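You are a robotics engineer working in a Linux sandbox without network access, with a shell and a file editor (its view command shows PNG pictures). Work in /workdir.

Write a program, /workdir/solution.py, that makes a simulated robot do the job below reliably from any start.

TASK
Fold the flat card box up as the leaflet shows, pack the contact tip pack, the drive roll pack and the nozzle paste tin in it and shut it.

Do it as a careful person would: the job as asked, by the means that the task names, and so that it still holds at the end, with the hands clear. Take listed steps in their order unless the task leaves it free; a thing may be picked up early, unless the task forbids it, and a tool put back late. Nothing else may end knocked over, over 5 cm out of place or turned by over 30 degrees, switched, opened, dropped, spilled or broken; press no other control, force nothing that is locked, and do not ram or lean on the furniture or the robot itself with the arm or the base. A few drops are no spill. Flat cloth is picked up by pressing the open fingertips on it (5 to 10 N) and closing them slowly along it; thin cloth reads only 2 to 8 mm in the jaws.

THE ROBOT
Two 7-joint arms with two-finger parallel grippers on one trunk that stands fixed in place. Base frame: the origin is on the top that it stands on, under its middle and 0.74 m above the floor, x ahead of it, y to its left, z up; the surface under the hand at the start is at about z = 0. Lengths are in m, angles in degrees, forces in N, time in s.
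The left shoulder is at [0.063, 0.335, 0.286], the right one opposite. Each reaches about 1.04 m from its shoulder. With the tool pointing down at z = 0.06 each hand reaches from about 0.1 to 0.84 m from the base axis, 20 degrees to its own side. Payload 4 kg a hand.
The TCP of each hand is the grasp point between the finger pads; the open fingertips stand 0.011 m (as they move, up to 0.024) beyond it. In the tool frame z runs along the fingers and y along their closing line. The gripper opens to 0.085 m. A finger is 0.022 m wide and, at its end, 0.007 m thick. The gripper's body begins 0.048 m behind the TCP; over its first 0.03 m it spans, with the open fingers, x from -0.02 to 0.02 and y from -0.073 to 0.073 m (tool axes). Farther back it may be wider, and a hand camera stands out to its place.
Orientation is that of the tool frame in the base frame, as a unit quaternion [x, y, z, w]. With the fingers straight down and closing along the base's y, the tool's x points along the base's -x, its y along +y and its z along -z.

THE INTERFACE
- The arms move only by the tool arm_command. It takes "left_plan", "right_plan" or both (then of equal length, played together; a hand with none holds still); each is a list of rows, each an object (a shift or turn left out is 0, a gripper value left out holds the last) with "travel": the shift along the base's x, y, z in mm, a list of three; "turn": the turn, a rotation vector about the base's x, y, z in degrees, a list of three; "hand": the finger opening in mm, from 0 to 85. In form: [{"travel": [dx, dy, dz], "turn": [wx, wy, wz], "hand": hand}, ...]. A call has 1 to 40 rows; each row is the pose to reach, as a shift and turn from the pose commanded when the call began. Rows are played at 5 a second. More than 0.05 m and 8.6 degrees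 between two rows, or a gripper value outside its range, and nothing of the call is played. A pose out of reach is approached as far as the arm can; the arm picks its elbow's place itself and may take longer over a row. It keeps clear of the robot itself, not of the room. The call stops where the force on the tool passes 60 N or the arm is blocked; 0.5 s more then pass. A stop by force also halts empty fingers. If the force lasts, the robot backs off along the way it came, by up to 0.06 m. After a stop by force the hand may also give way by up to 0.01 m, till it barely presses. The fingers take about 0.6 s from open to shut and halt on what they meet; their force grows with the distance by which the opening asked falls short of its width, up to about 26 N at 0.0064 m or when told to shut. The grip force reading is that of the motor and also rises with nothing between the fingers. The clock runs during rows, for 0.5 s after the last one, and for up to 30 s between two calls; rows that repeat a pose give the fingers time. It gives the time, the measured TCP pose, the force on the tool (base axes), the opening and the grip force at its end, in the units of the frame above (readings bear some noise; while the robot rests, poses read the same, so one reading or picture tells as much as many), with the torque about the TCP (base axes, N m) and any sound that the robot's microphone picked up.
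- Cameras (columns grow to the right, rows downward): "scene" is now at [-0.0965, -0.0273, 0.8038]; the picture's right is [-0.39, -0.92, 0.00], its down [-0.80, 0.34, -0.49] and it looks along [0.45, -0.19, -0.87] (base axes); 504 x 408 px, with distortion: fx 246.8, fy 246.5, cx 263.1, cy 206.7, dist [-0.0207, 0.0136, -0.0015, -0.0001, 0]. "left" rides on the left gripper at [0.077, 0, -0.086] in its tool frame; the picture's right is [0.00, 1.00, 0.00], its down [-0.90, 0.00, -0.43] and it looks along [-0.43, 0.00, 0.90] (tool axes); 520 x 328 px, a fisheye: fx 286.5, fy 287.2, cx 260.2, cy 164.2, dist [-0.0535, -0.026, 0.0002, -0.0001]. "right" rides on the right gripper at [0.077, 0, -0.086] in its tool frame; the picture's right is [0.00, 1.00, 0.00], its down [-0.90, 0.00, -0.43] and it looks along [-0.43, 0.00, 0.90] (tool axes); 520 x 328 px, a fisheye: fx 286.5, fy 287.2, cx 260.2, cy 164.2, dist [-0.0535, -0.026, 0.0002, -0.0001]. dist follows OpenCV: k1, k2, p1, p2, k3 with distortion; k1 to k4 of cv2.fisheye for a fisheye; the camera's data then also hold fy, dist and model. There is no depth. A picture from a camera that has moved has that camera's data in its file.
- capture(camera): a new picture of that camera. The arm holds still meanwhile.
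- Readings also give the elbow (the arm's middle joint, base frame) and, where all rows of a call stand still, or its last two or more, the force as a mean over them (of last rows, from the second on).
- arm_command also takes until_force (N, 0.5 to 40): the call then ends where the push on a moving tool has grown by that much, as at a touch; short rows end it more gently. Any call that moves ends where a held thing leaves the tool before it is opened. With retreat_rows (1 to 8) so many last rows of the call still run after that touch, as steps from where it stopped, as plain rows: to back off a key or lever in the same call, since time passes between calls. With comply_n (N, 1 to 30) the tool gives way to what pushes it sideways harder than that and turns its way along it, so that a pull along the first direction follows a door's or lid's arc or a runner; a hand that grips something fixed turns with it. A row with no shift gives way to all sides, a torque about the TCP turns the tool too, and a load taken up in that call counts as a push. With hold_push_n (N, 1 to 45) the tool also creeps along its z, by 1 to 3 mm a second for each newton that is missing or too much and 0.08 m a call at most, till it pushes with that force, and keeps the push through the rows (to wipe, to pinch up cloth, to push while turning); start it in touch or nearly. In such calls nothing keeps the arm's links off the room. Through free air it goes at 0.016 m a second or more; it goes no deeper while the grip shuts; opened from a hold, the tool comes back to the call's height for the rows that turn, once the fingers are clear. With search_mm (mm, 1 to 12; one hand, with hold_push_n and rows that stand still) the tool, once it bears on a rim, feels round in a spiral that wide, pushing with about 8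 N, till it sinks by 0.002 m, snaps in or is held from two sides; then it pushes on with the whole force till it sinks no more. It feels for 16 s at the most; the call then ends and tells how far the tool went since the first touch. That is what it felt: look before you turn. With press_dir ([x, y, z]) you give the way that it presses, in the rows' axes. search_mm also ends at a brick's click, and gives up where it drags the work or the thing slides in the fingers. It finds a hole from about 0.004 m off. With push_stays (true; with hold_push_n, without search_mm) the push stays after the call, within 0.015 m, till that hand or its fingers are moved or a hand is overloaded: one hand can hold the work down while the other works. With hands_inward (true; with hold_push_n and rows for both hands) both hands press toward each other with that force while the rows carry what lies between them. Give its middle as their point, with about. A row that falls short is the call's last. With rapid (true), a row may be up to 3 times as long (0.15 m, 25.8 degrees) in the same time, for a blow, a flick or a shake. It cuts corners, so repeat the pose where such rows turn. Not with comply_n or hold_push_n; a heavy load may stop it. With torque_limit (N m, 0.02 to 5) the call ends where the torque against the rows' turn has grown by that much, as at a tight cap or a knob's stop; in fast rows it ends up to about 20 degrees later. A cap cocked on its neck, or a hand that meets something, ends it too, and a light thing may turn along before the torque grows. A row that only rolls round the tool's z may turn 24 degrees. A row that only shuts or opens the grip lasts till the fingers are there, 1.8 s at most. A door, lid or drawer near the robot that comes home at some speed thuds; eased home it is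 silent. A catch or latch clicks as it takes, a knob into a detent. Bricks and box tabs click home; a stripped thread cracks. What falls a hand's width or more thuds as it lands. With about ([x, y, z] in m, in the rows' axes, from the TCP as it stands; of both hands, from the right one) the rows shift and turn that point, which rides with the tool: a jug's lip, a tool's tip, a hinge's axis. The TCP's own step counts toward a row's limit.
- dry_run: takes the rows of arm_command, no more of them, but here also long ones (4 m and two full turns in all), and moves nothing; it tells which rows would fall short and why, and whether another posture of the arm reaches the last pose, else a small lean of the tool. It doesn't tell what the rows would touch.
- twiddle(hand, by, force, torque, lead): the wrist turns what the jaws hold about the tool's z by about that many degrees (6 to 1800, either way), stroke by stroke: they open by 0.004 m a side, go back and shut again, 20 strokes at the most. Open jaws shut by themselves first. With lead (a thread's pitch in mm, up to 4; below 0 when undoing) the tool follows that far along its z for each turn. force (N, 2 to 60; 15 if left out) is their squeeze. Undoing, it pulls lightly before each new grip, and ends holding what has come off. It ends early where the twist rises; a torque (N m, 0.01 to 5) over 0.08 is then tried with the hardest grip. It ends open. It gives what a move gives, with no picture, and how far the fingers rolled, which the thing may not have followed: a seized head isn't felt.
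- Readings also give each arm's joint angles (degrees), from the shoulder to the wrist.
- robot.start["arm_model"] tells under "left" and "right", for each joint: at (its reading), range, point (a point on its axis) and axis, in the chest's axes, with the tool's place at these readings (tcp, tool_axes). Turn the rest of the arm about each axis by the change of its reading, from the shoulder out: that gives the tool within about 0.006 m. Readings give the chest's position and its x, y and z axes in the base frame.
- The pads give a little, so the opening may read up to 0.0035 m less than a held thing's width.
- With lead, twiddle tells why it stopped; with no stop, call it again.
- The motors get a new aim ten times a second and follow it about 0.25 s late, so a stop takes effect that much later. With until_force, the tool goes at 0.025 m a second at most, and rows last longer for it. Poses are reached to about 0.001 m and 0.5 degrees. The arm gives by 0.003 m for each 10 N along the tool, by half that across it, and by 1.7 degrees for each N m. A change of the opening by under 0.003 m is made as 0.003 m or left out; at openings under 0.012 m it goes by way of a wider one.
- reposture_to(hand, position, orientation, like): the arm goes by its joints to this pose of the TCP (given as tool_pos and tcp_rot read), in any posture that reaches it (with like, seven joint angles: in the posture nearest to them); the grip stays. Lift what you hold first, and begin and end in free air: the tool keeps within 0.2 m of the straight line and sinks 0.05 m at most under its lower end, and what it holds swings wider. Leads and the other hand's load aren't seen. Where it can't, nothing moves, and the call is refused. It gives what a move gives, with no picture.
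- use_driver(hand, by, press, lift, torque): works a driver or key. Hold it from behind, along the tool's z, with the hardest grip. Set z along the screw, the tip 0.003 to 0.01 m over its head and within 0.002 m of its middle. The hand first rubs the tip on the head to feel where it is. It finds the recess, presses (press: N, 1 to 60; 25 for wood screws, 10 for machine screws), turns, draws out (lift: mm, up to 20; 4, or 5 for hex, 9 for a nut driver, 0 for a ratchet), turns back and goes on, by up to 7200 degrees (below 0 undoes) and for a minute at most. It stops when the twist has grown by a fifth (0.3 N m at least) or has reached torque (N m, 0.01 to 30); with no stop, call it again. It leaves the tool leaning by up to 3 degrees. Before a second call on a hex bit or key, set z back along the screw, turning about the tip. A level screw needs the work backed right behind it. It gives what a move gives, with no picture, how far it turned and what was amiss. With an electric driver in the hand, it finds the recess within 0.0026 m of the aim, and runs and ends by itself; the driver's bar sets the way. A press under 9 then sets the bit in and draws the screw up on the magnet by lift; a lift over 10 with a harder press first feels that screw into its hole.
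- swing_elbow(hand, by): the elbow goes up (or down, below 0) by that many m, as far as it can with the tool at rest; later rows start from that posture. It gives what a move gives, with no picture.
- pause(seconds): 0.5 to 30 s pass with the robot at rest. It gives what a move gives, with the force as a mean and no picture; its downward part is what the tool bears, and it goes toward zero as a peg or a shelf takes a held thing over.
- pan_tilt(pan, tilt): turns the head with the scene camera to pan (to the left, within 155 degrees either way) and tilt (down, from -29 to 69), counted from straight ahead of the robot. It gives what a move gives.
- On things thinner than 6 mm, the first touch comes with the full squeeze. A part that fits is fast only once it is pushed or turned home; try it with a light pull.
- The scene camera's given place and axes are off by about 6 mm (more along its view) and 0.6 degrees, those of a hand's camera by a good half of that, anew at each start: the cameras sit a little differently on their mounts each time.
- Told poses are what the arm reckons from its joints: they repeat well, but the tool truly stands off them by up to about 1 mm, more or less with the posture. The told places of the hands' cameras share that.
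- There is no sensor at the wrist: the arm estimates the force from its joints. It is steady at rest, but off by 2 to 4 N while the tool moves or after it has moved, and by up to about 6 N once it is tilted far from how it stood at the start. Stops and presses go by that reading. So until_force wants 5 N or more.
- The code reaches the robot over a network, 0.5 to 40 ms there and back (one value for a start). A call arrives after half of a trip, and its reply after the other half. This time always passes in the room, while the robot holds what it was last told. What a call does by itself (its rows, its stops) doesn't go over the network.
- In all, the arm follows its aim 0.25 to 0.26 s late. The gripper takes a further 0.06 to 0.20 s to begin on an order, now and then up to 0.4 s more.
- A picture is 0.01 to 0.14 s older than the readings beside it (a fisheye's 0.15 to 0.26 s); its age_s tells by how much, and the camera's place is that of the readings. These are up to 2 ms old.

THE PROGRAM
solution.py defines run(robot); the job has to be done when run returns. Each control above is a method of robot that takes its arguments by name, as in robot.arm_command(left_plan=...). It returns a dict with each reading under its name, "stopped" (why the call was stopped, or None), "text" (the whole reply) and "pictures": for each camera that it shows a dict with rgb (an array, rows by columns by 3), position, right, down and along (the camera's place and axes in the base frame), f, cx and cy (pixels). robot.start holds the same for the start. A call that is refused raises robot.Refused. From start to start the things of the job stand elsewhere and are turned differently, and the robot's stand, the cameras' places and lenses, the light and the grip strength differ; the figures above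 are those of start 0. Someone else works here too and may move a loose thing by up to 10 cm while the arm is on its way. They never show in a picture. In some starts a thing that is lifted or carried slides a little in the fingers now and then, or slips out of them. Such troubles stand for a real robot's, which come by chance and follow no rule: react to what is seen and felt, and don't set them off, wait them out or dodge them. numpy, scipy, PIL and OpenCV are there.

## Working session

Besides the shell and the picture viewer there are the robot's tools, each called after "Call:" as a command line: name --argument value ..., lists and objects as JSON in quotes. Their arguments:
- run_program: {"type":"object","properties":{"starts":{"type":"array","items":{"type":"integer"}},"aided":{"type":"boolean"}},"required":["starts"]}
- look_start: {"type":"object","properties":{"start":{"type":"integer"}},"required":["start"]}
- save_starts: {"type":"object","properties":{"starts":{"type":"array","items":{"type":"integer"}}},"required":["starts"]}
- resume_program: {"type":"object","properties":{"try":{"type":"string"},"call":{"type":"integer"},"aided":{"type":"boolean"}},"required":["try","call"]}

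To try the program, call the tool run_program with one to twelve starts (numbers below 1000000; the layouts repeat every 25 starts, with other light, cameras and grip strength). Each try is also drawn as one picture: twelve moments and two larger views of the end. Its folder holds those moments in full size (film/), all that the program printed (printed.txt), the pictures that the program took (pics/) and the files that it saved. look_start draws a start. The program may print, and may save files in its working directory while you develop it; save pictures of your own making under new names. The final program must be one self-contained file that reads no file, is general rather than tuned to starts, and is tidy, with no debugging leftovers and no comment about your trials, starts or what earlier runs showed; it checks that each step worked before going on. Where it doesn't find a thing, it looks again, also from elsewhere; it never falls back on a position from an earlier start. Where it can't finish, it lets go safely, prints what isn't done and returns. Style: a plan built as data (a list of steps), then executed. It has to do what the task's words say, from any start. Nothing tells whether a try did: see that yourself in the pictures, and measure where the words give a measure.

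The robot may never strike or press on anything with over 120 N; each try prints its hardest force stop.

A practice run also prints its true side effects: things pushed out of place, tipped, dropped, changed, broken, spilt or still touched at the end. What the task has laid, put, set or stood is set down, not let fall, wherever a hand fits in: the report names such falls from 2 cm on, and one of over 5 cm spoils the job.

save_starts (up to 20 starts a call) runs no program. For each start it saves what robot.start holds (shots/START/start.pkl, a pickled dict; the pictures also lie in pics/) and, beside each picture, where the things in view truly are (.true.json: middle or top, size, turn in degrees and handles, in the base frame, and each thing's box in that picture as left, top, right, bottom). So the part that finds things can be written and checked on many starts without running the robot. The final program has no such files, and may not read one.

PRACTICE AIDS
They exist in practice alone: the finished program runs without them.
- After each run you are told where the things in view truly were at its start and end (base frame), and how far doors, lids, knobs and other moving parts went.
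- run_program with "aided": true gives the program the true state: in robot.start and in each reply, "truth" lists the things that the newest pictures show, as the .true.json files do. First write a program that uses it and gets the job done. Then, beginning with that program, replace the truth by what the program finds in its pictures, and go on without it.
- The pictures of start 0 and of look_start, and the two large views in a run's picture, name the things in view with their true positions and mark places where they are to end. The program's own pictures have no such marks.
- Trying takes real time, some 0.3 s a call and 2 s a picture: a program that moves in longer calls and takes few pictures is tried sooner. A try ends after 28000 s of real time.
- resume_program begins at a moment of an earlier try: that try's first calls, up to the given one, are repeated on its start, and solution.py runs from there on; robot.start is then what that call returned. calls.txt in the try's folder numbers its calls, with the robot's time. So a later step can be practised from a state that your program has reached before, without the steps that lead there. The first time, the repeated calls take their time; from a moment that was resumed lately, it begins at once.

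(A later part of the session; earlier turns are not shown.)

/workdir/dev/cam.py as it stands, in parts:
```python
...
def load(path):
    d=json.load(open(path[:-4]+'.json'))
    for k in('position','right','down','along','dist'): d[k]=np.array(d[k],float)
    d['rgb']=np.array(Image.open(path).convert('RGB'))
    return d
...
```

View /workdir/pics/leaf.png

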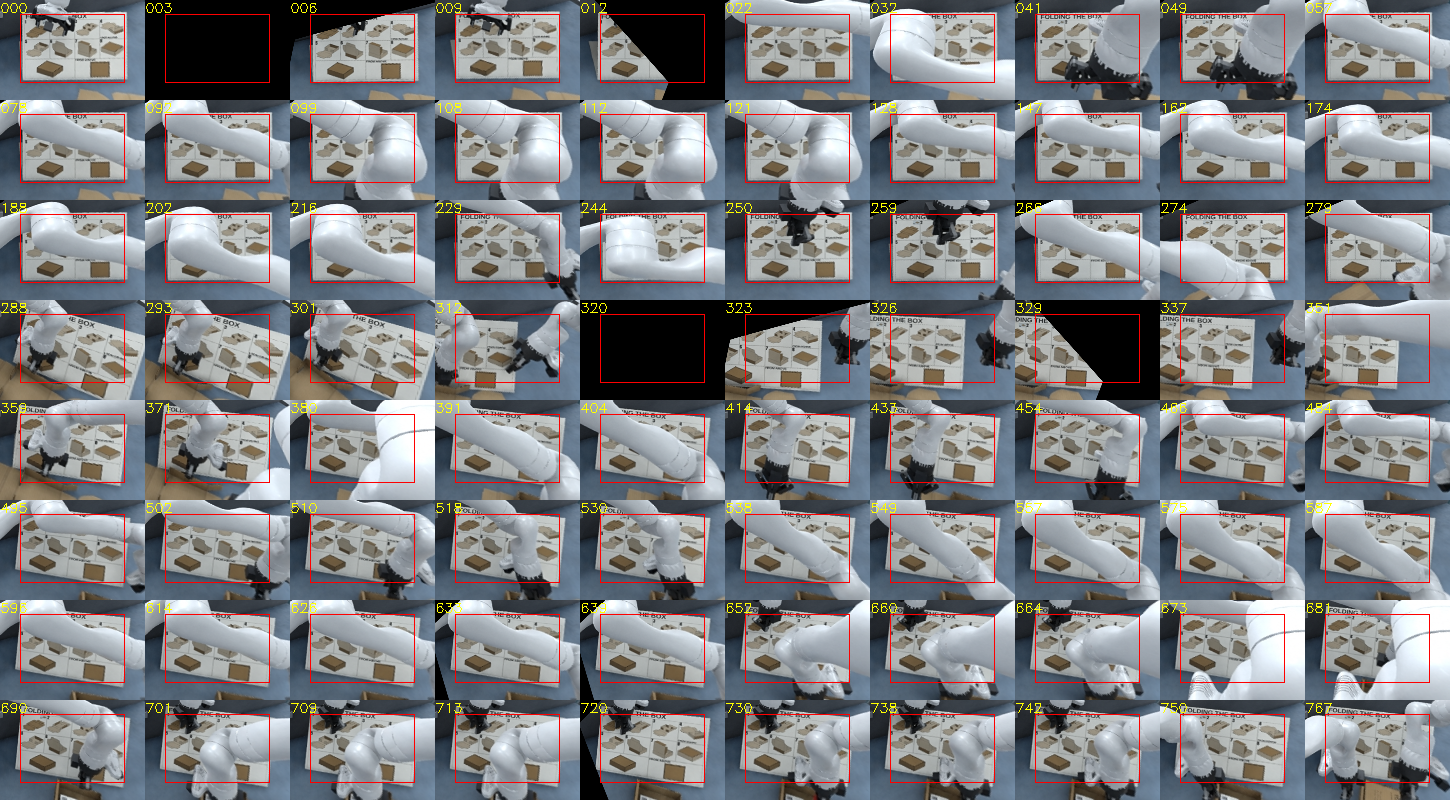

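```bash
cd /workdir && cat src/c_world.py src/d_plan.py
```

```text
# ---------------------------------------------------------------- the box and the room

CARD = 3.0
SIDE_X, EAR_Y, WALL_Y, WALL_HEIGHT, WALL_TOP = 86.5, 73.3, 76.6, 53.0, 7.0
LID_Y, FLAP_Y, WING_X, TUCK = 129.6, 273.0, 82.0, 45.0
INNER_EDGE, TAB = -188.0, 3.0


@dataclass
class Panel:
    parent: str
    hinge: np.ndarray    # a point of the crease, in the flat blank
    out: np.ndarray      # from the crease toward the free edge
    outline: np.ndarray


def blank_panels():
    def panel(parent, hinge, out, outline):
        return Panel(parent, vec(*hinge, CARD / 2), out, np.array([(*point, CARD / 2) for point in outline], float))

    def both_halves(half):
        return half + [(-x, y) for x, y in reversed(half)]

    top, inner, edge = -WALL_Y - WALL_HEIGHT, -WALL_Y - WALL_HEIGHT - WALL_TOP, SIDE_X + WALL_HEIGHT
    panels = {
        "floor": panel(None, (0, 0), X, both_halves([(SIDE_X, -WALL_Y), (SIDE_X, WALL_Y)])),
        "front": panel("floor", (0, -WALL_Y), -Y, both_halves([(88, top), (88, -WALL_Y)])),
        "top": panel("front", (0, top), -Y, both_halves([(83.2, inner), (83.2, top)])),
        "inner": panel("top", (0, inner), -Y, both_halves([(80.3, INNER_EDGE), (83.2, inner)])),
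        "back": panel("floor", (0, WALL_Y), Y, both_halves([(88, WALL_Y), (88, LID_Y)])),
        "lid": panel("back", (0, LID_Y), Y, both_halves([(WING_X, LID_Y), (WING_X, FLAP_Y)])),
        "flap": panel("lid", (0, FLAP_Y), Y, both_halves([(77.6, FLAP_Y), (65.5, FLAP_Y + TUCK)]))}
    for sx in (1, -1):
        panels["side", sx] = panel("floor", (sx * SIDE_X, 0), sx * X, [
            (sx * SIDE_X, -EAR_Y), (sx * edge, -EAR_Y), (sx * edge, EAR_Y), (sx * SIDE_X, EAR_Y)])
        for sy in (1, -1):
            panels["ear", sx, sy] = panel(("side", sx), (sx * SIDE_X, sy * EAR_Y), sy * Y, [
                (sx * x, sy * y) for x, y in ((89.5, EAR_Y), (137.7, EAR_Y), (137.7, 113.5), (128, 132.7), (89.5, 132.7))])
        panels["wing", sx] = panel("lid", (sx * WING_X, 200), sx * X, [
            (sx * x, y) for x, y in ((82, 135), (97, 141.5), (113, 159), (127, 185), (127, 248.5), (82, 267))])
    return panels


def slab_planes(outline):
    """The faces of a convex panel as outward normals and offsets, repeated to a fixed number."""
    normals = unit(np.cross(np.roll(outline, -1, 0) - outline, Z))
    normals *= np.sign(((outline - outline.mean(0)) * normals).sum(1))[:, None]
    return np.resize(np.vstack([(*Z, CARD), (*-Z, 0), np.column_stack([normals, (normals * outline).sum(1)])]), (8, 4))


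PANELS = blank_panels()
PANEL_PLANES = np.array([slab_planes(panel.outline) for panel in PANELS.values()])


def panel_frames(angles):
    """For each panel, what takes a point of the flat blank to its place in the box frame."""
    frames = {None: np.eye(4)}
    for name, panel in PANELS.items():
        frames[name] = frames[panel.parent] @ about(panel.hinge, np.cross(panel.out, Z), angles.get(name, 0))
    return frames


def panel_blocks(angles):
    frames, blocks = panel_frames(angles), []
    for name, panel in PANELS.items():
        low, high = panel.outline.min(0), panel.outline.max(0)
        blocks.append((frames[name] @ pose((low + high) / 2), (high - low + CARD * Z) / 2))
    return blocks


def card_points(angles, spacing=14):
    """Points along the outlines of all panels, in the box frame."""
    frames, points = panel_frames(angles), []
    for name, panel in PANELS.items():
        for a, b in zip(panel.outline, np.roll(panel.outline, -1, 0)):
            points.append(apply(frames[name], np.linspace(a, b, int(np.linalg.norm(b - a) / spacing) + 1, endpoint=False)))
    return np.vstack(points)


LEAFLET_FACE = np.array([(-210, -96.5, 0), (210, -96.5, 0), (210, 56, 265), (-210, 56, 265)], float)
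LEAFLET_PLANES = np.array([(1, 0, 0, 210), (-1, 0, 0, 210), (0, 0, 1, 266), (0, -1, 0, 96.5), (0, 1, 0, 96.5),
                           (0, -0.867, 0.499, 84), (0, 0.989, 0.151, 97)])
TRUNK_RODS = [(vec(0, 0, -50), vec(0, 0, 40), 56), (vec(-15, 0, 100), vec(-170, 0, 780), 37),
              (vec(-170, 0, 800), vec(-97, 0, 800), 90)] + [(top * vec(1, 1, 0), top, 52) for top in SHOULDER.values()]
TRUNK_BALLS = np.array([(*point, radius)
                        for start, end, radius in TRUNK_RODS[:2] + TRUNK_RODS[3:] + [(vec(0, 0, 85), vec(70, 0, 85), 32)]
                        for point in np.linspace(start, end, int(norm(end - start) / 30) + 1) if point[2] > 20])
TRUNK_PLATE = (pose([-25, 0, 85]), vec(120, 32, 16))


@dataclass
class Scene:
    """What is known of the bench and the things on it."""
    bench: np.ndarray = None         # its frame, with y toward the back wall
    bench_half: np.ndarray = None
    leaflet: np.ndarray = None
    box: np.ndarray = None
    angles: dict = field(default_factory=dict)
    items: dict = field(default_factory=dict)

    def place_of(self, name):
        if name not in self.items:
            raise Trouble(f"the {name} has been lost from sight")
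        return self.items[name]

    def inset(self, points):
        """How far inside the bench's edges the points are."""
        local = np.abs(unapply(self.bench, points))
        return np.minimum(self.bench_half[0] - local[..., 0], self.bench_half[1] - local[..., 1])

    def distance(self, points, card=False):
        """From the points to the trunk, the back wall, the leaflet and the items. Flat card slides under the trunk."""
        gaps = [rod_distance(points, *rod) for rod in TRUNK_RODS] + [block_distance(points, *TRUNK_PLATE)]
        if card:
            gaps = [np.where(points[..., 2] < CARD, 99, np.min(gaps, 0))]
        rail = np.interp(points[..., 2], (140, 190, 260, 310), (8, 45, 45, 8))
        gaps.append(self.bench_half[1] - rail - unapply(self.bench, points)[..., 1])
        local = unapply(self.leaflet, points)
        gaps.append(np.max([local @ plane[:3] - plane[3] for plane in LEAFLET_PLANES], 0))
        gaps += [ITEMS[name].distance(points, frame) for name, frame in self.items.items()]
        return np.min(gaps, 0)

    def box_distance(self, points):
        local = unapply(self.box, points)
        return np.min([block_distance(local, *block) for block in panel_blocks(self.angles)], 0)


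@dataclass
class Item:
    size: np.ndarray
    tint: tuple    # weights of warmth and greenness, and the least that their sum is on its coloured parts
    round: bool = False
    bright_from: float = 0    # below this height it mirrors the table

    def distance(self, points, frame):
        if self.round:
            local = unapply(frame, points)
            return np.maximum(norm(local[..., :2]) - self.size[0] / 2, local[..., 2] - self.size[2])
        return block_distance(points, frame, self.size * vec(.5, .5, 1))


ITEMS = {"contact tip pack": Item(vec(62, 42, 18), (-1, -1, 0.62)),
         "drive roll pack": Item(vec(75, 40, 18), (-0.1, 1, 0.18)),
         "nozzle paste tin": Item(vec(50, 50, 19), (0.15, -1, 0.33), True, 12)}


# ---------------------------------------------------------------- choosing postures and routes

@dataclass
class Way:
    """One way for a hand to do something: the poses that it passes, in the frame of the thing."""
    poses: np.ndarray
    opening: float = 0
    cost: float = 0
    detail: dict = field(default_factory=dict)
    hand: str = None
    joints: np.ndarray = None
    merit: float = -9

    @property
    def toll(self):
        return self.cost + 0.15 * self.detail.get("failures", 0)


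def rate(hand, ways, frame, scene):
    """Those of the ways that the hand can take, best first, each with its posture and merit."""
    poses = frame @ np.array([way.poses for way in ways])
    opening = np.array([way.opening for way in ways], float)[:, None]
    span = norm(poses[..., :3, 3] - WRIST_TO_TIP * poses[..., :3, 2] - SHOULDER[hand])
    kept = np.flatnonzero((span.min(1) > 255) & (span.max(1) < 722))
    if not len(kept):
        return []
    room = (scene.distance(hand_balls(poses[kept], opening[kept])) - HAND_BALLS[:, 3]).min((1, 2))
    tips = poses[kept][..., :3, 3]
    room = np.minimum(room, np.where(tips[..., 2] < 2 * CARD, scene.inset(tips) - 10, np.inf).min(1))
    kept, room = kept[room > 6], room[room > 6]
    if not len(kept):
        return []
    joints, elbow, spare = inverse(hand, poses[kept])
    for k in range(1, joints.shape[1]):
        flipped = np.abs(joints[:, k, :, 0, 4] - joints[:, k - 1, :, 0, 4]) > 90
        joints[:, k] = np.where(flipped[..., None, None], joints[:, k, :, ::-1], joints[:, k])
    margin = (np.minimum(joints - JOINT_LOW, JOINT_HIGH - joints) * vec(1, 1, 1, 3, 1, 1, 1)).min((1, 4))
    jump = np.abs(np.diff(joints[..., :5], axis=1, prepend=joints[:, :1, ..., :5])).max((1, 4))
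    jump = np.maximum(jump, np.abs(np.diff(joints[..., 6], axis=1, prepend=joints[:, :1, ..., 6])).max(1) - 90)
    arm_room = (scene.distance(arm_balls(hand, poses[kept][:, :, None], elbow)) - ARM_RADIUS).min((1, 3))
    slack = np.minimum(np.minimum(margin / 25, (75 - jump) / 30), arm_room[..., None] / 40)
    slack = np.minimum(slack, np.minimum(np.minimum(room / 22, spare.min(1) / 45), 1)[:, None, None])
    twist = np.abs(joints[..., 4]).max(1)
    merit = np.where(slack > 0.28, slack - np.abs(SWIVELS)[:, None] / 250 - twist / 900, -9).reshape(len(kept), -1)
    joints = joints.reshape(joints.shape[:2] + (-1, 7))
    rated = [replace(ways[index], hand=hand, joints=joints[k, :, merit[k].argmax()], merit=merit[k].max() - ways[index].toll)
             for k, index in enumerate(kept) if merit[k].max() > -9]
    return sorted(rated, key=lambda way: -way.merit)


def best_single(ways, frame, scene, hands=HANDS):
    rated = [way for hand in hands for way in rate(hand, ways, frame, scene)[:1]]
    return max(rated, key=lambda way: way.merit, default=None)


@dataclass
class Choice:
    work: Way = None
    hold: Way = None
    merit: float = -9

    def shun(self):
        """Makes these ways dearer, so that another try tends to go differently."""
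        for way in filter(None, (self.work, self.hold)):
            way.detail["failures"] = way.detail.get("failures", 0) + 1


def best_pair(works, holds, frame, scene):
    """The best working way and holding way that are in line and leave room for each other."""
    best = Choice()
    holds = list(compress(holds, scene.inset(apply(frame, np.array([way.poses[1][:3, 3] for way in holds]))) > 40))
    for hand in HANDS if holds else ():
        workers = rate(hand, works, frame, scene)[:12]
        holders = rate(OTHER[hand], holds, frame, scene) if workers and workers[0].merit > best.merit else []
        if not holders:
            continue
        waiting, held = [body_balls(OTHER[hand], np.array([way.joints[k] for way in holders]), 0) for k in (0, -1)]
        spots, merits = np.array([way.poses[1][:3, 3] for way in holders]), np.array([way.merit for way in holders])
        for work in workers:
            aside = np.abs(unapply(work.detail["frame"], spots)[:, 1]) if "frame" in work.detail else 0 * merits
            fit = np.flatnonzero((aside < 16) & (merits + 0.1 > best.merit))[:120]
            if work.merit > best.merit and len(fit):
                bodies = body_balls(hand, work.joints, work.opening)
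                gap = np.minimum(body_gap(bodies, held[fit]).min(0), body_gap(bodies[:1], waiting[fit])[0])
                merit = np.minimum(np.minimum(work.merit, merits[fit] + 0.1), gap / 30) + 0.05 * (merits[fit] - 1)
                merit[gap < 9] = -9
                if merit.max() > best.merit:
                    best = Choice(work, holders[fit[merit.argmax()]], merit.max())
    return best


GOOD, FAIR = 0.42, 0.08
FOOTING = np.array([(-45, -40, 0), (45, -40, 0), (-45, 50, 0), (45, 50, 0), (0, 95, 0)], float)


@dataclass
class Job:
    """A piece of work on the box: its ways, the holds that go with it and the shapes that the box takes."""
    works: list
    holds: list
    states: list
    footing: np.ndarray = field(default_factory=lambda: FOOTING)
    hands: tuple = HANDS
    moves_with_box: bool = True

    @cached_property
    def card(self):
        return np.unique(np.vstack([card_points(angles, 20) for angles in self.states]).round(), axis=0)

    def choose(self, box, scene):
        raised = self.card[self.card[:, 2] > CARD]
        if scene.distance(apply(box, raised)).min() < 5 or scene.inset(apply(box, self.footing)).min() < 0:
            return Choice()
        if self.holds:
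            return best_pair(self.works, self.holds, box, scene)
        work = best_single(self.works, box, scene, self.hands)
        return Choice(work, None, work.merit) if work else Choice()


def find_slide(start, goal, grips, scene):
    """The best way to slide the box straight from one place to another by one of the grips, if there is one."""
    distance, angle = apart(start, goal)
    frames = np.array([between(start, goal, share) for share in np.linspace(0, 1, int(distance / 12 + angle / 3) + 2)])
    room = scene.distance(placed(frames, card_points(scene.angles)), card=True)
    inset = scene.inset(placed(frames, FOOTING)).min(1)
    if (room < np.minimum(room[0] - 2, 5)).any() or inset.min() < min(inset[0] - 2, 8):
        return None
    keys = [between(start, goal, share) for share in np.linspace(0, 1, int(angle / 30 + distance / 120) + 3)]
    ways = [replace(grip, poses=np.array([keys[0] @ grip.poses[0]] + [key @ grip.poses[1] for key in keys]
                                         + [keys[-1] @ grip.poses[0]]), detail={"grip": grip.poses[1], "goal": goal})
            for grip in grips]
    best = best_single(ways, np.eye(4), scene)
    return best if best and best.merit > FAIR else None


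class Stations:
    """The places before the trunk to which the box could be slid, on a grid of x, y and yaw around where it lies."""
    PITCH = 15
    # A rough hand: x, distance behind the tip and radius of its balls; the last is the wrist.
    BALLS = np.array([(0, 30, 16), (0, 110, 52), (66, 150, 42), (0, WRIST_TO_TIP, 54)])

    def __init__(self, scene, grips, turning):
        self.scene, self.grips = scene, grips
        self.corner = shifted(scene.bench, -scene.bench[:3, :2] @ (scene.bench_half + 90))
        cells = np.mgrid[tuple(slice(0, size, self.PITCH) for size in (*(2 * scene.bench_half + 180), 380))]
        self.field = scene.distance(apply(self.corner, np.moveaxis(cells, 0, -1)), card=True)
        steps = np.arange(-550, 551, 22)
        frames = grid_frames(scene.box, steps, steps, np.arange(0, 360 if turning else 1, 9))
        self.shape, self.frames = frames.shape[:3], frames.reshape(-1, 4, 4)
        self.start = np.ravel_multi_index((len(steps) // 2, len(steps) // 2, 0), self.shape)

        inset = scene.inset(placed(self.frames, FOOTING)).min(1)
        nodes = np.flatnonzero((inset >= min(inset[self.start] - 1, 10)) & (self.frames[:, 0, 3] >= min(scene.box[0, 3] - 20, 100)))
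        room = self.room(nodes, card_points(scene.angles, 30))
        away = norm(np.array(np.unravel_index(nodes, self.shape)[:2]).T - len(steps) // 2)
        free = room >= np.minimum(room[nodes == self.start][0] - 1 + 3 * np.maximum(away - 2, 0), 6)
        nodes, room = nodes[free], room[free]
        movable = np.max([self.promise(hand, grips, nodes) for hand in HANDS], 0) > 0.25
        toll = np.full(len(self.frames), np.inf)
        toll[nodes[movable]] = 1 + np.clip((30 - room[movable]) / 10, 0, 3)
        self.effort = np.full(len(self.frames), np.inf)
        self.effort[self.start] = 0
        for _ in range(90):
            nearest = ndimage.minimum_filter(self.effort.reshape(self.shape), 3, mode=("nearest", "nearest", "wrap"))
            self.effort = np.minimum(self.effort, nearest.ravel() + toll)

    def gaps(self, points):
        cells = np.moveaxis(unapply(self.corner, points), -1, 0) / self.PITCH
        return ndimage.map_coordinates(self.field, cells, order=1, mode="nearest")

    def room(self, nodes, points):
        return np.concatenate([self.gaps(placed(self.frames[part], points)).min(1)
                               for part in np.array_split(nodes, len(nodes) // 2000 + 1)])

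    def promise(self, hand, ways, nodes):
        """A quick guess at the merit of the hand's best way at each of the nodes."""
        best = np.zeros(len(nodes))
        for index in np.random.default_rng(0).permutation(len(ways))[:14]:
            way = ways[index]
            balls = placed(way.poses[1::2], np.column_stack([self.BALLS[:, 0], 0 * self.BALLS[:, 0], -self.BALLS[:, 1]]))
            span = norm(placed(self.frames[nodes], balls[:, -1]) - SHOULDER[hand])
            merit = np.minimum(np.minimum(span.min(1) - 250, 735 - span.max(1)) / 45, 1) - way.cost
            better = np.flatnonzero(merit > best)
            room = self.gaps(placed(self.frames[nodes[better]], balls.reshape(-1, 3))) - np.tile(self.BALLS[:, 2], len(balls))
            best[better] = np.maximum(best[better], np.minimum(merit[better], room.min(1) / 22))
        return best

    def prospect(self, job, nodes):
        """The same for a whole job."""
        merit = np.zeros(len(nodes))
        able = np.flatnonzero(self.scene.inset(placed(self.frames[nodes], np.vstack([FOOTING, job.footing]))).min(1) > 8)
        able = able[self.room(nodes[able], job.card[job.card[:, 2] > CARD][::7]) > 8]
        for hand in job.hands:
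            work = self.promise(hand, job.works, nodes[able])
            fit, work = able[work > 0], work[work > 0]
            hold = self.promise(OTHER[hand], job.holds, nodes[fit]) if job.holds else 1
            merit[fit] = np.maximum(merit[fit], np.minimum(work, hold + 0.15))
        return np.minimum(merit, 0.8)

    def slides(self, node):
        """Straight slides that lead to the node, if there are any."""
        path, moves = [node], np.array(list(product((0, -1, 1), repeat=3)))
        while path[-1] != self.start:
            around = np.ravel_multi_index((np.unravel_index(path[-1], self.shape) + moves).T, self.shape, ("clip", "clip", "wrap"))
            path.append(around[self.effort[around].argmin()])
        slides, done = [], len(path) - 1
        while done > 0:
            for ahead in np.unique(np.linspace(0, done - 1, 8).astype(int)):
                slide = find_slide(self.frames[path[done]], self.frames[path[ahead]], self.grips, self.scene)
                if slide:
                    break
            else:
                return None
            slides, done = slides + [slide], ahead
        return slides

    def find(self, jobs, later, least, margin):
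        """Slides to a place with that margin round the walls, where one of the jobs has more than the least merit."""
        nodes, card = np.flatnonzero(np.isfinite(self.effort)), card_points(self.scene.angles, 30)
        room = self.room(nodes, np.vstack([card[card[:, 2] > CARD], 60 * Z]))
        prospects = np.array([self.prospect(job, nodes) for job in jobs])
        kept = (prospects.max(0) > 0.2) & (room > margin)
        if not kept.any():
            return None
        nodes, prospects = nodes[kept], prospects[:, kept]
        rank = (prospects.max(0) + prospects.sum(0) + 0.5 * sum(self.prospect(job, nodes) for job in later)
                + np.minimum(room[kept], 45) / 80 - self.effort[nodes] / 40)
        cells, best = np.array(np.unravel_index(nodes, self.shape)).T, None
        for attempt in range(70):
            k = rank.argmax()
            merit = max(jobs[j].choose(self.frames[nodes[k]], self.scene).merit for j in np.argsort(-prospects[:, k])[:2])
            slides = self.slides(nodes[k]) if merit > least else None
            if slides:
                best, least = slides, merit + 0.05
            if best and (least > GOOD + 0.15 or (least > GOOD and attempt > 20)):
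                break
            rank -= 0.5 * (np.abs(cells - cells[k]).max(1) <= 1) + 0.1 * (np.abs(cells - cells[k]).max(1) <= 3)
            rank[k] = -np.inf
        return best


class Router:
    """Finds joint-space routes for one arm through free air."""
    WEIGHTS = vec(1, 1, 1, 1, .5, .6, .3)
    rng = np.random.default_rng(0)

    def __init__(self, hand, scene, opening, other_body, caution):
        self.hand, self.scene, self.opening, self.other_body, self.caution = hand, scene, opening, other_body, caution
        self.over_bench = False

    def room(self, joints):
        balls = body_balls(self.hand, joints, self.opening)
        gaps = np.minimum(self.scene.distance(balls), balls[..., 2])
        if self.scene.box is not None:
            low = balls[..., 2] < 330
            gaps[low] = np.minimum(gaps[low], self.scene.box_distance(balls[low]))
        if self.over_bench:
            gaps[:, 0] = np.min([gaps[:, 0], self.scene.inset(balls[:, 0]), 280 - balls[:, 0, 2]], 0)
        own = norm(balls[:, :-12, None] - balls[:, None, -4:]).min(-1) - ARM_RADIUS
        gaps[:, :-12] = np.minimum(gaps[:, :-12], own)
        return np.minimum((gaps - BALL_RADII).min(-1), body_gap(balls, self.other_body[None])[:, 0] - self.caution)

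    def advance(self, first, last):
        """The postures on the way while there is ample room, or as much as at an end of the route that is near."""
        samples = np.linspace(first, last, int(np.abs(last - first).max() / 2.5) + 2)
        wanted = np.min([least + 0.8 * np.abs(samples - end).max(-1) for end, least in self.ends], 0)
        free = self.room(samples) >= np.minimum(wanted, 30)
        return samples if free.all() else samples[:max(free.argmin() - 1, 1)]

    def clear(self, first, last):
        return np.array_equal(self.advance(first, last)[-1], last)

    def guess(self, near, toward):
        """A posture to try: one that lifts the hand from near where it is, or any between the two, roughly."""
        if self.rng.random() < 0.5:
            guess = near + self.rng.random(7) * (toward - near) + self.rng.normal(0, 30, 7)
        else:
            joints = near + self.rng.uniform(0, 0.7) * (self.rng.random() < 0.5) * (toward - near)
            target = shifted(forward(self.hand, joints)[0], self.rng.normal(0, 60, 3) + self.rng.uniform(30, 260) * Z)
            tilt = turn(self.rng.normal(size=3), self.rng.uniform(0, 25))
            guess = nearest_posture(self.hand, target @ pose(np.zeros(3), tilt), joints)
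        return np.clip(guess, JOINT_LOW + 8, JOINT_HIGH - 8)

    def route(self, start, goal, attempts, over_bench=False):
        """Grows a tree of routes from either end till they meet."""
        self.over_bench = over_bench
        self.ends = list(zip((start, goal), self.room(np.array([start, goal])) - 3))
        if body_gap(body_balls(self.hand, goal[None], self.opening), self.other_body[None]).min() < 3:
            return None
        if self.clear(start, goal):
            return [start, goal]
        trees = ([[start]], [[goal]])
        for attempt in range(attempts):
            mine, theirs = trees[attempt % 2], trees[1 - attempt % 2]
            aim, branches = self.guess(mine[self.rng.integers(len(mine))][-1], theirs[0][0]), []
            for tree in (mine, theirs):
                branch = tree[norm((np.array([branch[-1] for branch in tree]) - aim) * self.WEIGHTS).argmin()]
                way = self.advance(branch[-1], aim)
                if len(way) < 2:
                    break
                aim = way[-1]
                tree.append(branch + [aim])
                branches.append(tree[-1])
            if len(branches) == 2 and np.array_equal(branches[0][-1], aim):
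                return self.shortened((branches[0] + branches[1][-2::-1])[::1 - 2 * (attempt % 2)])
        return None

    def shortened(self, route):
        for _ in range(40):
            first, last = np.sort(self.rng.uniform(0, len(route) - 1, 2))
            a, b = [route[int(at)] + at % 1 * (route[int(at) + 1] - route[int(at)]) for at in (first, last)]
            if int(first) < int(last) and self.clear(a, b):
                route = route[:int(first) + 1] + [a, b] + route[int(last) + 1:]
        kept, at = route[:1], 0
        while at < len(route) - 1:
            at = next(k for k in range(len(route) - 1, at, -1) if k == at + 1 or self.clear(route[at], route[k]))
            kept.append(route[at])
        return kept

    def strides(self, route):
        """The route in strides so short that the tool keeps near the straight line of each."""
        stops = []
        for a, b in zip(route, route[1:]):
            tips = forward(self.hand, np.linspace(a, b, 9))[0][:, :3, 3]
            bow = rod_distance(tips, tips[0], tips[-1] + 1e-3, 0).max()
            if bow > 90 or tips[:, 2].min() < tips[[0, -1], 2].min() - 25 or np.abs(b - a).max() > 120:
                stops += self.strides([a, (a + b) / 2, b])
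            else:
                stops.append(b)
        return stops
```

```bash
cd /workdir && python3 - <<'E'
import cv2,numpy as np
ns=[250,259,266,274,279,288,293,301,312,326,351,359]
ims=[]
for n in ns:
    im=cv2.imread(f'runs/101_start61006/pics/{n:03d}_scene.png'); im=cv2.resize(im[40:380,40:460],(420,340))
    cv2.putText(im,str(n),(5,20),0,.7,(0,0,255),2); ims.append(im)
cv2.imwrite('pics/x1.png',np.vstack([np.hstack(ims[k:k+4]) for k in range(0,12,4)]))
E
sed -n 235,352p runs/101_start61006/calls.txt | awk '{printf "%s:%s:%s  ", $1,$2,$4} END{print ""}'; cat src/h_cell.py
```

```text
235:363.1:reposture_to  236:366.3:reposture_to  237:369.9:reposture_to  238:370.8:arm_command  239:371.9:pause  240:371.9:capture  241:371.9:capture  242:373.3:arm_command  243:374.7:arm_command  244:378.9:arm_command  245:380.0:arm_command  246:381.1:arm_command  247:382.2:pause  248:382.2:capture  249:382.2:capture  250:384.4:reposture_to  251:385.3:arm_command  252:386.3:pause  253:386.4:capture  254:386.4:capture  255:387.8:arm_command  256:389.1:arm_command  257:394.5:arm_command  258:395.6:arm_command  259:396.7:arm_command  260:398.3:pan_tilt  261:399.3:pause  262:399.4:capture  263:399.4:capture  264:400.6:reposture_to  265:401.5:arm_command  266:402.5:pause  267:402.5:capture  268:402.6:capture  269:404.0:arm_command  270:405.3:arm_command  271:408.2:arm_command  272:409.2:arm_command  273:410.3:arm_command  274:411.3:pause  275:411.3:capture  276:411.4:capture  277:412.7:reposture_to  278:413.8:reposture_to  279:415.7:reposture_to  280:419.3:reposture_to  281:422.8:reposture_to  282:424.8:reposture_to  283:425.9:arm_command  284:426.9:pause  285:426.9:capture  286:427.0:capture  287:427.0:capture  288:432.3:arm_command  289:434.6:arm_command  290:436.6:reposture_to  291:438.6:reposture_to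  292:439.7:reposture_to  293:442.4:pan_tilt  294:443.4:pause  295:443.4:capture  296:445.3:pan_tilt  297:446.3:pause  298:446.3:capture  299:448.2:pan_tilt  300:449.2:pause  301:449.2:capture  302:451.1:pan_tilt  303:452.1:pause  304:452.1:capture  305:454.0:pan_tilt  306:455.0:pause  307:455.1:capture  308:458.8:pan_tilt  309:459.8:pause  310:459.9:capture  311:459.9:capture  312:459.9:capture  313:463.8:reposture_to  314:467.7:reposture_to  315:470.8:reposture_to  316:473.0:reposture_to  317:474.2:reposture_to  318:476.4:reposture_to  319:477.1:reposture_to  320:480.9:reposture_to  321:484.7:reposture_to  322:485.8:arm_command  323:486.8:pause  324:486.9:capture  325:486.9:capture  326:488.3:arm_command  327:489.6:arm_command  328:492.6:arm_command  329:493.5:arm_command  330:494.6:arm_command  331:495.6:pause  332:495.6:capture  333:495.7:capture  334:499.8:reposture_to  335:501.0:reposture_to  336:509.3:reposture_to  337:513.0:reposture_to  338:518.2:reposture_to  339:521.2:reposture_to  340:524.7:reposture_to  341:525.8:arm_command  342:526.8:pause  343:526.8:capture  344:526.8:capture  345:528.3:arm_command  346:529.4:arm_command  347:534.7:arm_command  348:535.9:arm_command  349:537.0:arm_command  350:538.5:pan_tilt  351:539.6:pause  352:539.6:capture  
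# ---------------------------------------------------------------- getting box and hands into place

class Cell:
    """The robot at its bench."""

    def __init__(self, robot):
        self.rig, self.scene = Rig(robot), Scene()
        self.eyes = Eyes(self.rig, self.scene)
        self.shape = {}      # the angles that the steps done so far are meant to leave
        self.packed = {}     # the items in the box, in the box frame
        # Each hand first looks at the blank from two sides, which shows how its camera sits.
        self.first_looks = [(hand, None) for hand in HANDS]

    def lift(self, hand, height=80):
        """Takes the load off the hand and raises it clear of the box, aslant if the arm cannot go straight up."""
        rig, here = self.rig, self.rig.measured(hand)
        if here[2, 3] > height - 5:
            return
        with suppress(OutOfReach):
            return rig.move(hand, here, shifted(here, 5 * Z), shifted(here, (height - here[2, 3]) * Z), step=15)
        shifts = np.array([turn(Z, bearing) @ vec(side, 0, height - rig.aim[hand][2, 3])
                           for side in (25, 50) for bearing in range(0, 360, 45)])
        bodies = rig.body(hand) + shifts[:, None]
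        room = np.minimum((self.scene.distance(bodies) - BALL_RADII).min(1), body_gap(bodies, rig.body(OTHER[hand])[None])[:, 0])
        for k in np.argsort(norm(shifts) - np.minimum(room, 20) * 2):
            if room[k] > 0 and rig.can_shift(hand, shifts[k]):
                with suppress(OutOfReach):
                    return rig.nudge(hand, shifts[k], step=15)

    def park(self, hand, bodies):
        """Takes the arm to the nearest resting place on its own side that is well clear of the bodies."""
        side = np.sign(SHOULDER[hand][1])
        rests = [Way(pose(SHOULDER[hand] * vec(1, 1, 0) + turn(Z, side * bearing) @ vec(radius, 0, 0) + height * Z,
                          upright(turn(Z, side * bearing + spin) @ X))[None], 85)
                 for radius, height, bearing, spin in product((240, 330, 450), (200, 340), range(-100, 141, 20), range(0, 360, 90))]
        postures = np.array([way.joints[0] for way in rate(hand, rests, np.eye(4), self.scene) if way.merit > 0.8])
        gap = body_gap(body_balls(hand, postures, 85), np.concatenate([bodies, self.rig.body(OTHER[hand])[None]])).min(1)
        cost = norm((postures - self.rig.posture(hand)) * Router.WEIGHTS) + 3 * np.maximum(100 - gap, 0)
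        for _ in range(6):
            posture = postures[cost.argmin()]
            if self.rig.travel(hand, posture, self.scene, 400):
                return
            cost += np.maximum(120 - 2 * norm((postures - posture) * Router.WEIGHTS), 0)
        raise NoRoute(f"the {hand} arm has no way to a resting place")

    def go(self, *ways):
        """Takes the arms to where their ways begin; an arm that has none gets out of the way."""
        for hand in HANDS:
            self.lift(hand)
        for attempt in range(3):
            with suppress(NoRoute):
                if attempt == 2:
                    self.stand_clear()
                for way in ways[::-1] if attempt or len(ways) == 1 else ():
                    other, bodies = OTHER[way.hand], body_balls(way.hand, way.joints, way.opening)
                    if attempt or body_gap(bodies, self.rig.body(other)[None]).min() < 45:
                        self.park(other, bodies)
                for order in (ways, ways[::-1])[:len(ways)]:
                    if all(self.rig.travel(way.hand, way.joints[0], self.scene, 1500 if attempt else 300) for way in order):
                        return
        raise NoRoute("there is no free route for the arms")

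    def stand_clear(self):
        """Takes both arms away from where they are, and out of the head's sight of the box."""
        for hand in HANDS:
            self.lift(hand, 170)
        box = self.scene.box
        sight = [] if box is None else [np.linspace(HEAD, apply(box, y * Y), len(BALL_RADII)) for y in (-90, 200)]
        waiting = [] if self.scene.bench is None else list(HANDS)
        for hand in HANDS + HANDS[:1]:
            if hand in waiting:
                with suppress(NoRoute):
                    self.park(hand, np.array(sight or [self.rig.body(hand)]))
                    waiting.remove(hand)

    def view(self, point, distance, hands=HANDS, unlike=None):
        """Takes a hand to where its camera looks down on the point, turned away from an earlier view; gives the way."""
        ways = viewing_ways(point, distance)
        if unlike:
            ways = [replace(way, cost=way.cost + 0.6 * way.poses[0][:3, 0] @ unlike.poses[0][:3, 0]) for way in ways]
        way = best_single(ways, np.eye(4), self.scene, hands)
        if way:
            self.go(way)
            self.rig.grip(way.hand, way.opening)
        return way

    def take_stock(self):
        """Looks for all that is not known well enough to go on."""
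        eyes = self.eyes
        if eyes.lost:
            if eyes.panorama:
                self.stand_clear()
            eyes.survey()
        while self.first_looks:
            hand, unlike = self.first_looks[0]
            way = self.view(apply(self.scene.box, 65 * Y), 330, [hand], unlike)
            self.first_looks[:1] = [(hand, way)] if way and not unlike else []
            eyes.panorama.append(eyes.watch_box([hand])[0])
            if not self.first_looks:
                eyes.sharpen()
        if eyes.handled:
            eyes.watch_box(HANDS)
        for name in ITEMS:
            if name not in self.scene.items and name not in self.packed:
                self.search(name)
        for name, frame in list(self.scene.items.items()):
            if "front" in self.shape and np.abs(unapply(self.scene.box, frame[:3, 3])).max() < 68:
                self.packed[name] = np.linalg.inv(self.scene.box) @ self.scene.items.pop(name)

    def search(self, name):
        """Looks for the item where it last was, then with the head, and then wherever the bench has not been seen bare."""
        def is_near(point):
            way = self.view(point, 330)
            return way and self.eyes.spot_item(name, point, [way.hand])

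        if name in self.eyes.last_seen and is_near(self.eyes.last_seen.pop(name)[:3, 3]):
            return
        self.stand_clear()
        self.eyes.look_round()
        if not self.eyes.note_items(self.eyes.panorama, [name]) and not any(map(is_near, self.eyes.likely_places(name))):
            raise Trouble(f"the {name} is nowhere to be seen")

    def inspect(self, creases):
        """Looks at the panels of these creases from close by and from several sides, as long as one is in doubt."""
        way = None
        for _ in range(3):
            name = next((name for name in creases if name in self.eyes.unseen), None)
            if name:
                middle = apply(self.scene.box @ panel_frames(self.scene.angles)[name], PANELS[name].outline.mean(0))
                log('   inspect', short(name))
                way = self.view(middle, 270, unlike=way)
                self.eyes.watch_box(HANDS)

    def grips(self):
        """Ways to take hold of the box for a slide, and whether they can turn it."""
        walls = [name for name in (("side", 1), ("side", -1), "front") if name in self.shape]
        return (pinching_ways(walls), True) if walls else (holding_ways((0,), (30, 55), [], (0, 12, 26)), False)

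    def slide(self, goal):
        grips, pinch = self.grips()
        way = find_slide(self.scene.box, goal, grips, self.scene)
        if way is None:
            raise Trouble("the box cannot be slid to its place")
        log('slide', way.hand, round(way.merit, 2), unapply(self.scene.box, goal[:3, 3])[:2], round(wrap(yaw_of(goal) - yaw_of(self.scene.box))), 'pinch' if pinch else 'DRAG')
        self.go(way)
        self.rig.grip(way.hand, way.opening)
        self.eyes.watch_box([way.hand], within=12)
        (slide_by_wall if pinch else drag_flat)(self.rig, way.hand, way.detail["grip"], self.scene.box, goal)
        self.scene.box = goal
        self.eyes.doubt(shift=10 if pinch else 40, yaw=3 if pinch else 8)
        self.eyes.watch_box([way.hand])

    def prepare(self, steps, later, choosy):
        """Picks one of the steps and how to do it. If none goes well where the box lies, slides it.

        A choosy search leaves out cramped places and awkward postures."""
        jobs, least = [step.job(self.shape, self.scene) for step in steps], 0.3 if choosy else FAIR
        for wanted in (GOOD, 0.3, least, least, least):
            choices = [job.choose(self.scene.box, self.scene) for job in jobs]
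            step, choice = max(zip(steps, choices), key=lambda option: option[1].merit)
            if choice.merit > wanted or not jobs[0].moves_with_box:
                break
            shape = {name: angle for done in [self.shape] + [step.result for step in steps] for name, angle in done.items()}
            slides = Stations(self.scene, *self.grips()).find(
                jobs, [step.job(shape, self.scene) for step in later], max(choice.merit + 0.12, least), 28 * choosy)
            if not slides:
                break
            for slide in slides:
                self.slide(slide.detail["goal"])
            choice = Choice()
        if choice.merit < least:
            return step, Choice()
        log('choice', step, round(choice.merit, 2), choice.work.hand, choice.work.poses[1][:3, 3], choice.work.poses[1][:3, 2], *(['hold', choice.hold.poses[1][:3, 3], choice.hold.poses[1][:3, 2]] if choice.hold else []))
        return step, choice

    def take_hold(self, choice, force):
        """Brings both hands over the box, looks at it once more and presses it down with one of them."""
        rig, hold = self.rig, choice.hold
        self.go(hold, choice.work)
        rig.play({hand: [(rig.aim[hand], 0)] for hand in HANDS if rig.opening(hand) > 2} or {hold.hand: [rig.aim[hold.hand]]})
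        self.eyes.watch_box(HANDS, within=12)
        rig.move(hold.hand, self.scene.box @ hold.poses[0], shifted(self.scene.box @ hold.poses[1], 6 * Z))
        rig.bear(hold.hand, self.scene.box @ hold.poses[1], -force * Z, 12)

    def let_go(self):
        """Frees both hands from whatever they touch or pinch. One that is in the other's way gets a second turn."""
        for hand in HANDS + HANDS[:1]:
            with suppress(Trouble):
                if 1 < self.rig.opening(hand) < 15:
                    self.rig.move(hand, self.rig.measured(hand), (self.rig.measured(hand), 30))
                self.lift(hand)
```

View /workdir/pics/x1.png

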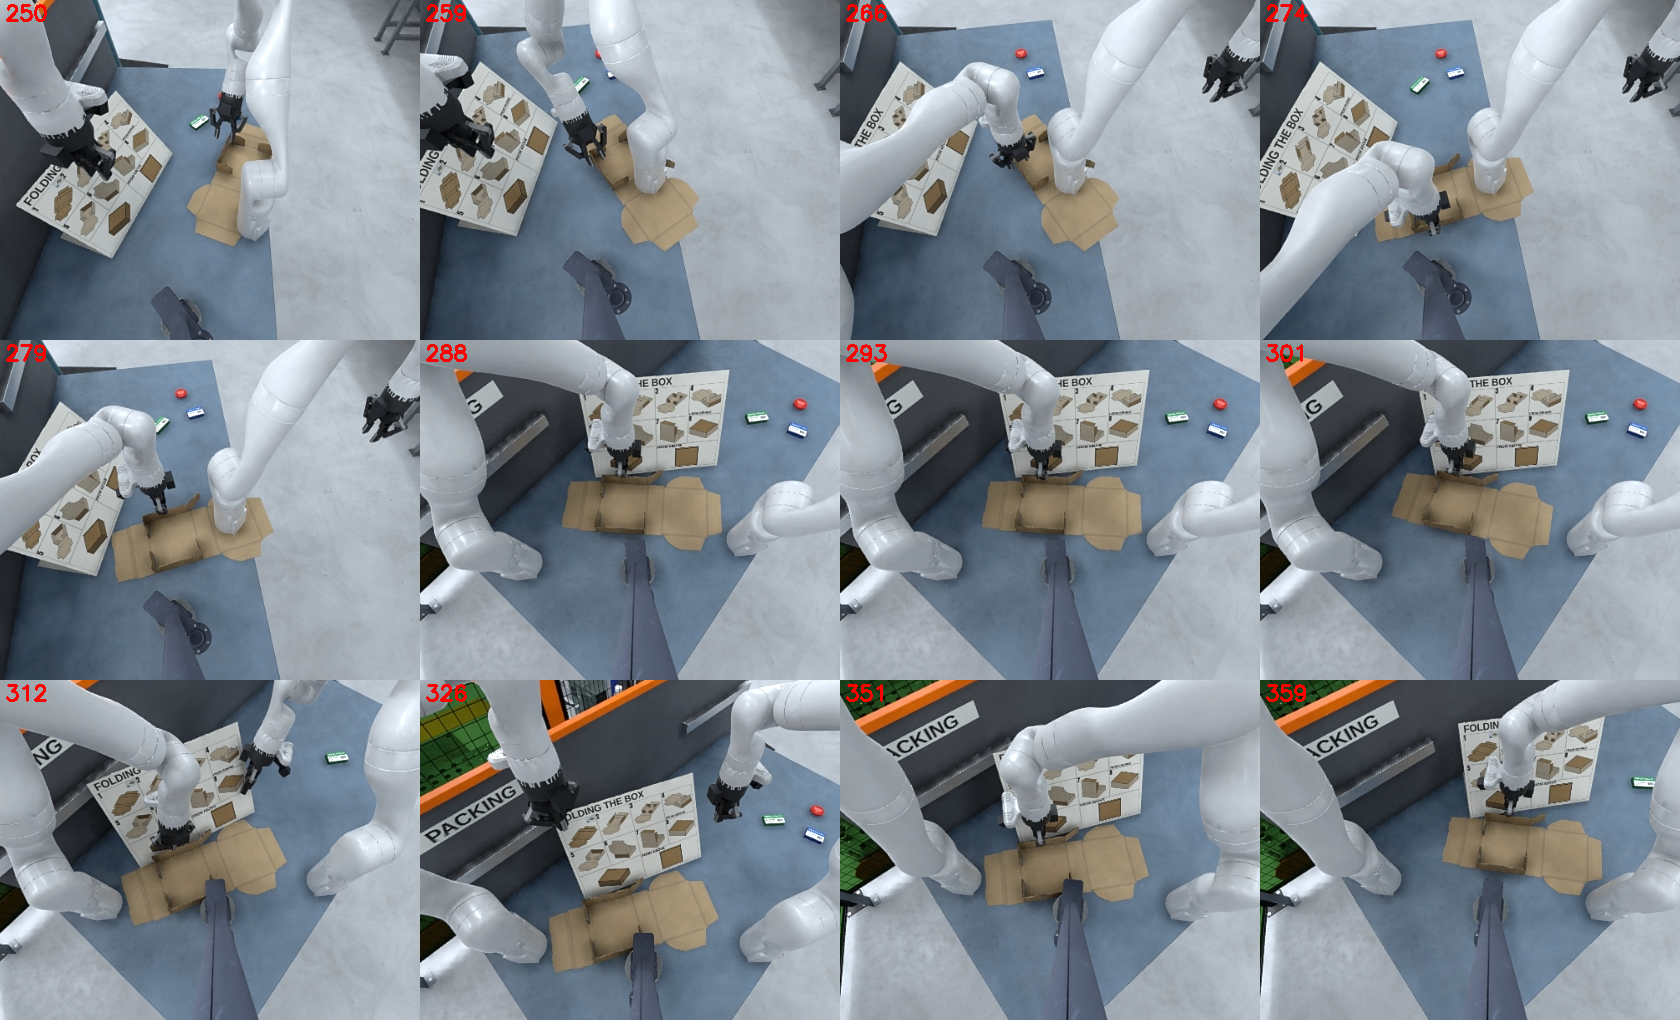

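```bash
cd /workdir && cat > dev/top.py <<'E'
import sys,glob,json,cv2,numpy as np
run=sys.argv[1]; cx,cy,yaw=map(float,sys.argv[2:5]); ns=list(map(int,sys.argv[5:]))
a=np.radians(yaw); R=np.array([[np.cos(a),-np.sin(a)],[np.sin(a),np.cos(a)]])
S=1.9; W,H=420,340
u,v=np.meshgrid(np.arange(W),np.arange(H))
P=np.stack([620-v*S,280-u*S,0*u],-1).reshape(-1,3)/1000
tiles=[]
for n in ns:
    f=f'runs/{run}/pics/{n:03d}_scene.png'
    j=json.load(open(f[:-4]+'.json')); im=cv2.imread(f)
    Rc=np.array([j['right'],j['down'],j['along']]); c=(P-j['position'])@Rc.T
    K=np.array([[j['f'],0,j['cx']],[0,j['fy'],j['cy']],[0,0,1]])
    p=cv2.projectPoints(c,np.zeros(3),np.zeros(3),K,np.array(j['dist']))[0].reshape(H,W,2).astype(np.float32)
    t=cv2.remap(im,p[...,0],p[...,1],cv2.INTER_CUBIC)
    q=np.array([(-210,-96.5),(210,-96.5),(210,96.5),(-210,96.5)])@R.T+[cx,cy]
    cv2.polylines(t,[np.int32(np.stack([(280-q[:,1])/S,(620-q[:,0])/S],1))],True,(0,0,255),1)
    cv2.putText(t,str(n),(0,16),0,.6,(0,255,255),2); tiles.append(t)
while len(tiles)%4: tiles.append(0*tiles[0])
cv2.imwrite('pics/top.png',np.vstack([np.hstack(tiles[k:k+4]) for k in range(0,len(tiles),4)]))
E
python3 dev/top.py 101_start61006 455 -91 -63 9 274 279 288 293 301 312 326 337 351 359 371; cat dev/t_start.py; ls dev
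```

```text
import sys; sys.path.insert(0,'/workdir/dev')
from load import *
class Replay(Eyes):
    def mk(s,r):
        s.rig=Rig(FakeRobot(r['reading'])); s.rig.call=lambda c,camera: dict(pictures={camera:r['pic']},truth=r['truth']); return s.picture(r['cam'])
    def look(s,point,hands): s.V=[s.mk(r) for r in s.group]; return s.V
    def look_round(s): s.panorama=[s.mk(r) for r in s.pan]
for d in sys.argv[1:]:
    R=records(d); sc=Scene(); E=Replay(None,sc); E.pan=R[:5]; M.TRUTH.update(angles={},items={}); print(d[5:]); t=time.time()
    try:
        E.survey()
        for r in R[5:9]: E.group=[r]; E.panorama.append(E.watch_box([])[0])
        E.sharpen(); print('  missing',[n for n in ITEMS if n not in sc.items],round(time.time()-t,1),'s')
    except Trouble as e: print(e)
aided.py
allmock.sh
base.py
base_old.py
cam.py
cb.py
cl.py
close1.py
colors.py
debug.py
e.py
e0.py
e2.py
ends.py
final.py
fitk.py
full.py
g.py
kin.py
kin0.py
leaf.py
leaflets.txt
lib0.py
load.py
mk.sh
mk1.sh
mock.py
mosaic.py
near.py
ops.py
p.py
proto.py
r.py
sheet.py
sub.py
t_bench.py
t_find.py
t_gap.py
t_go.py
t_item.py
t_item2.py
t_look.py
t_mask.py
t_path.py
t_rect.py
t_ref.py
t_scatter.py
t_start.py
t_survey.py
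t_tint.py
t_track.py
top.py
tr.py
v_look.py
```

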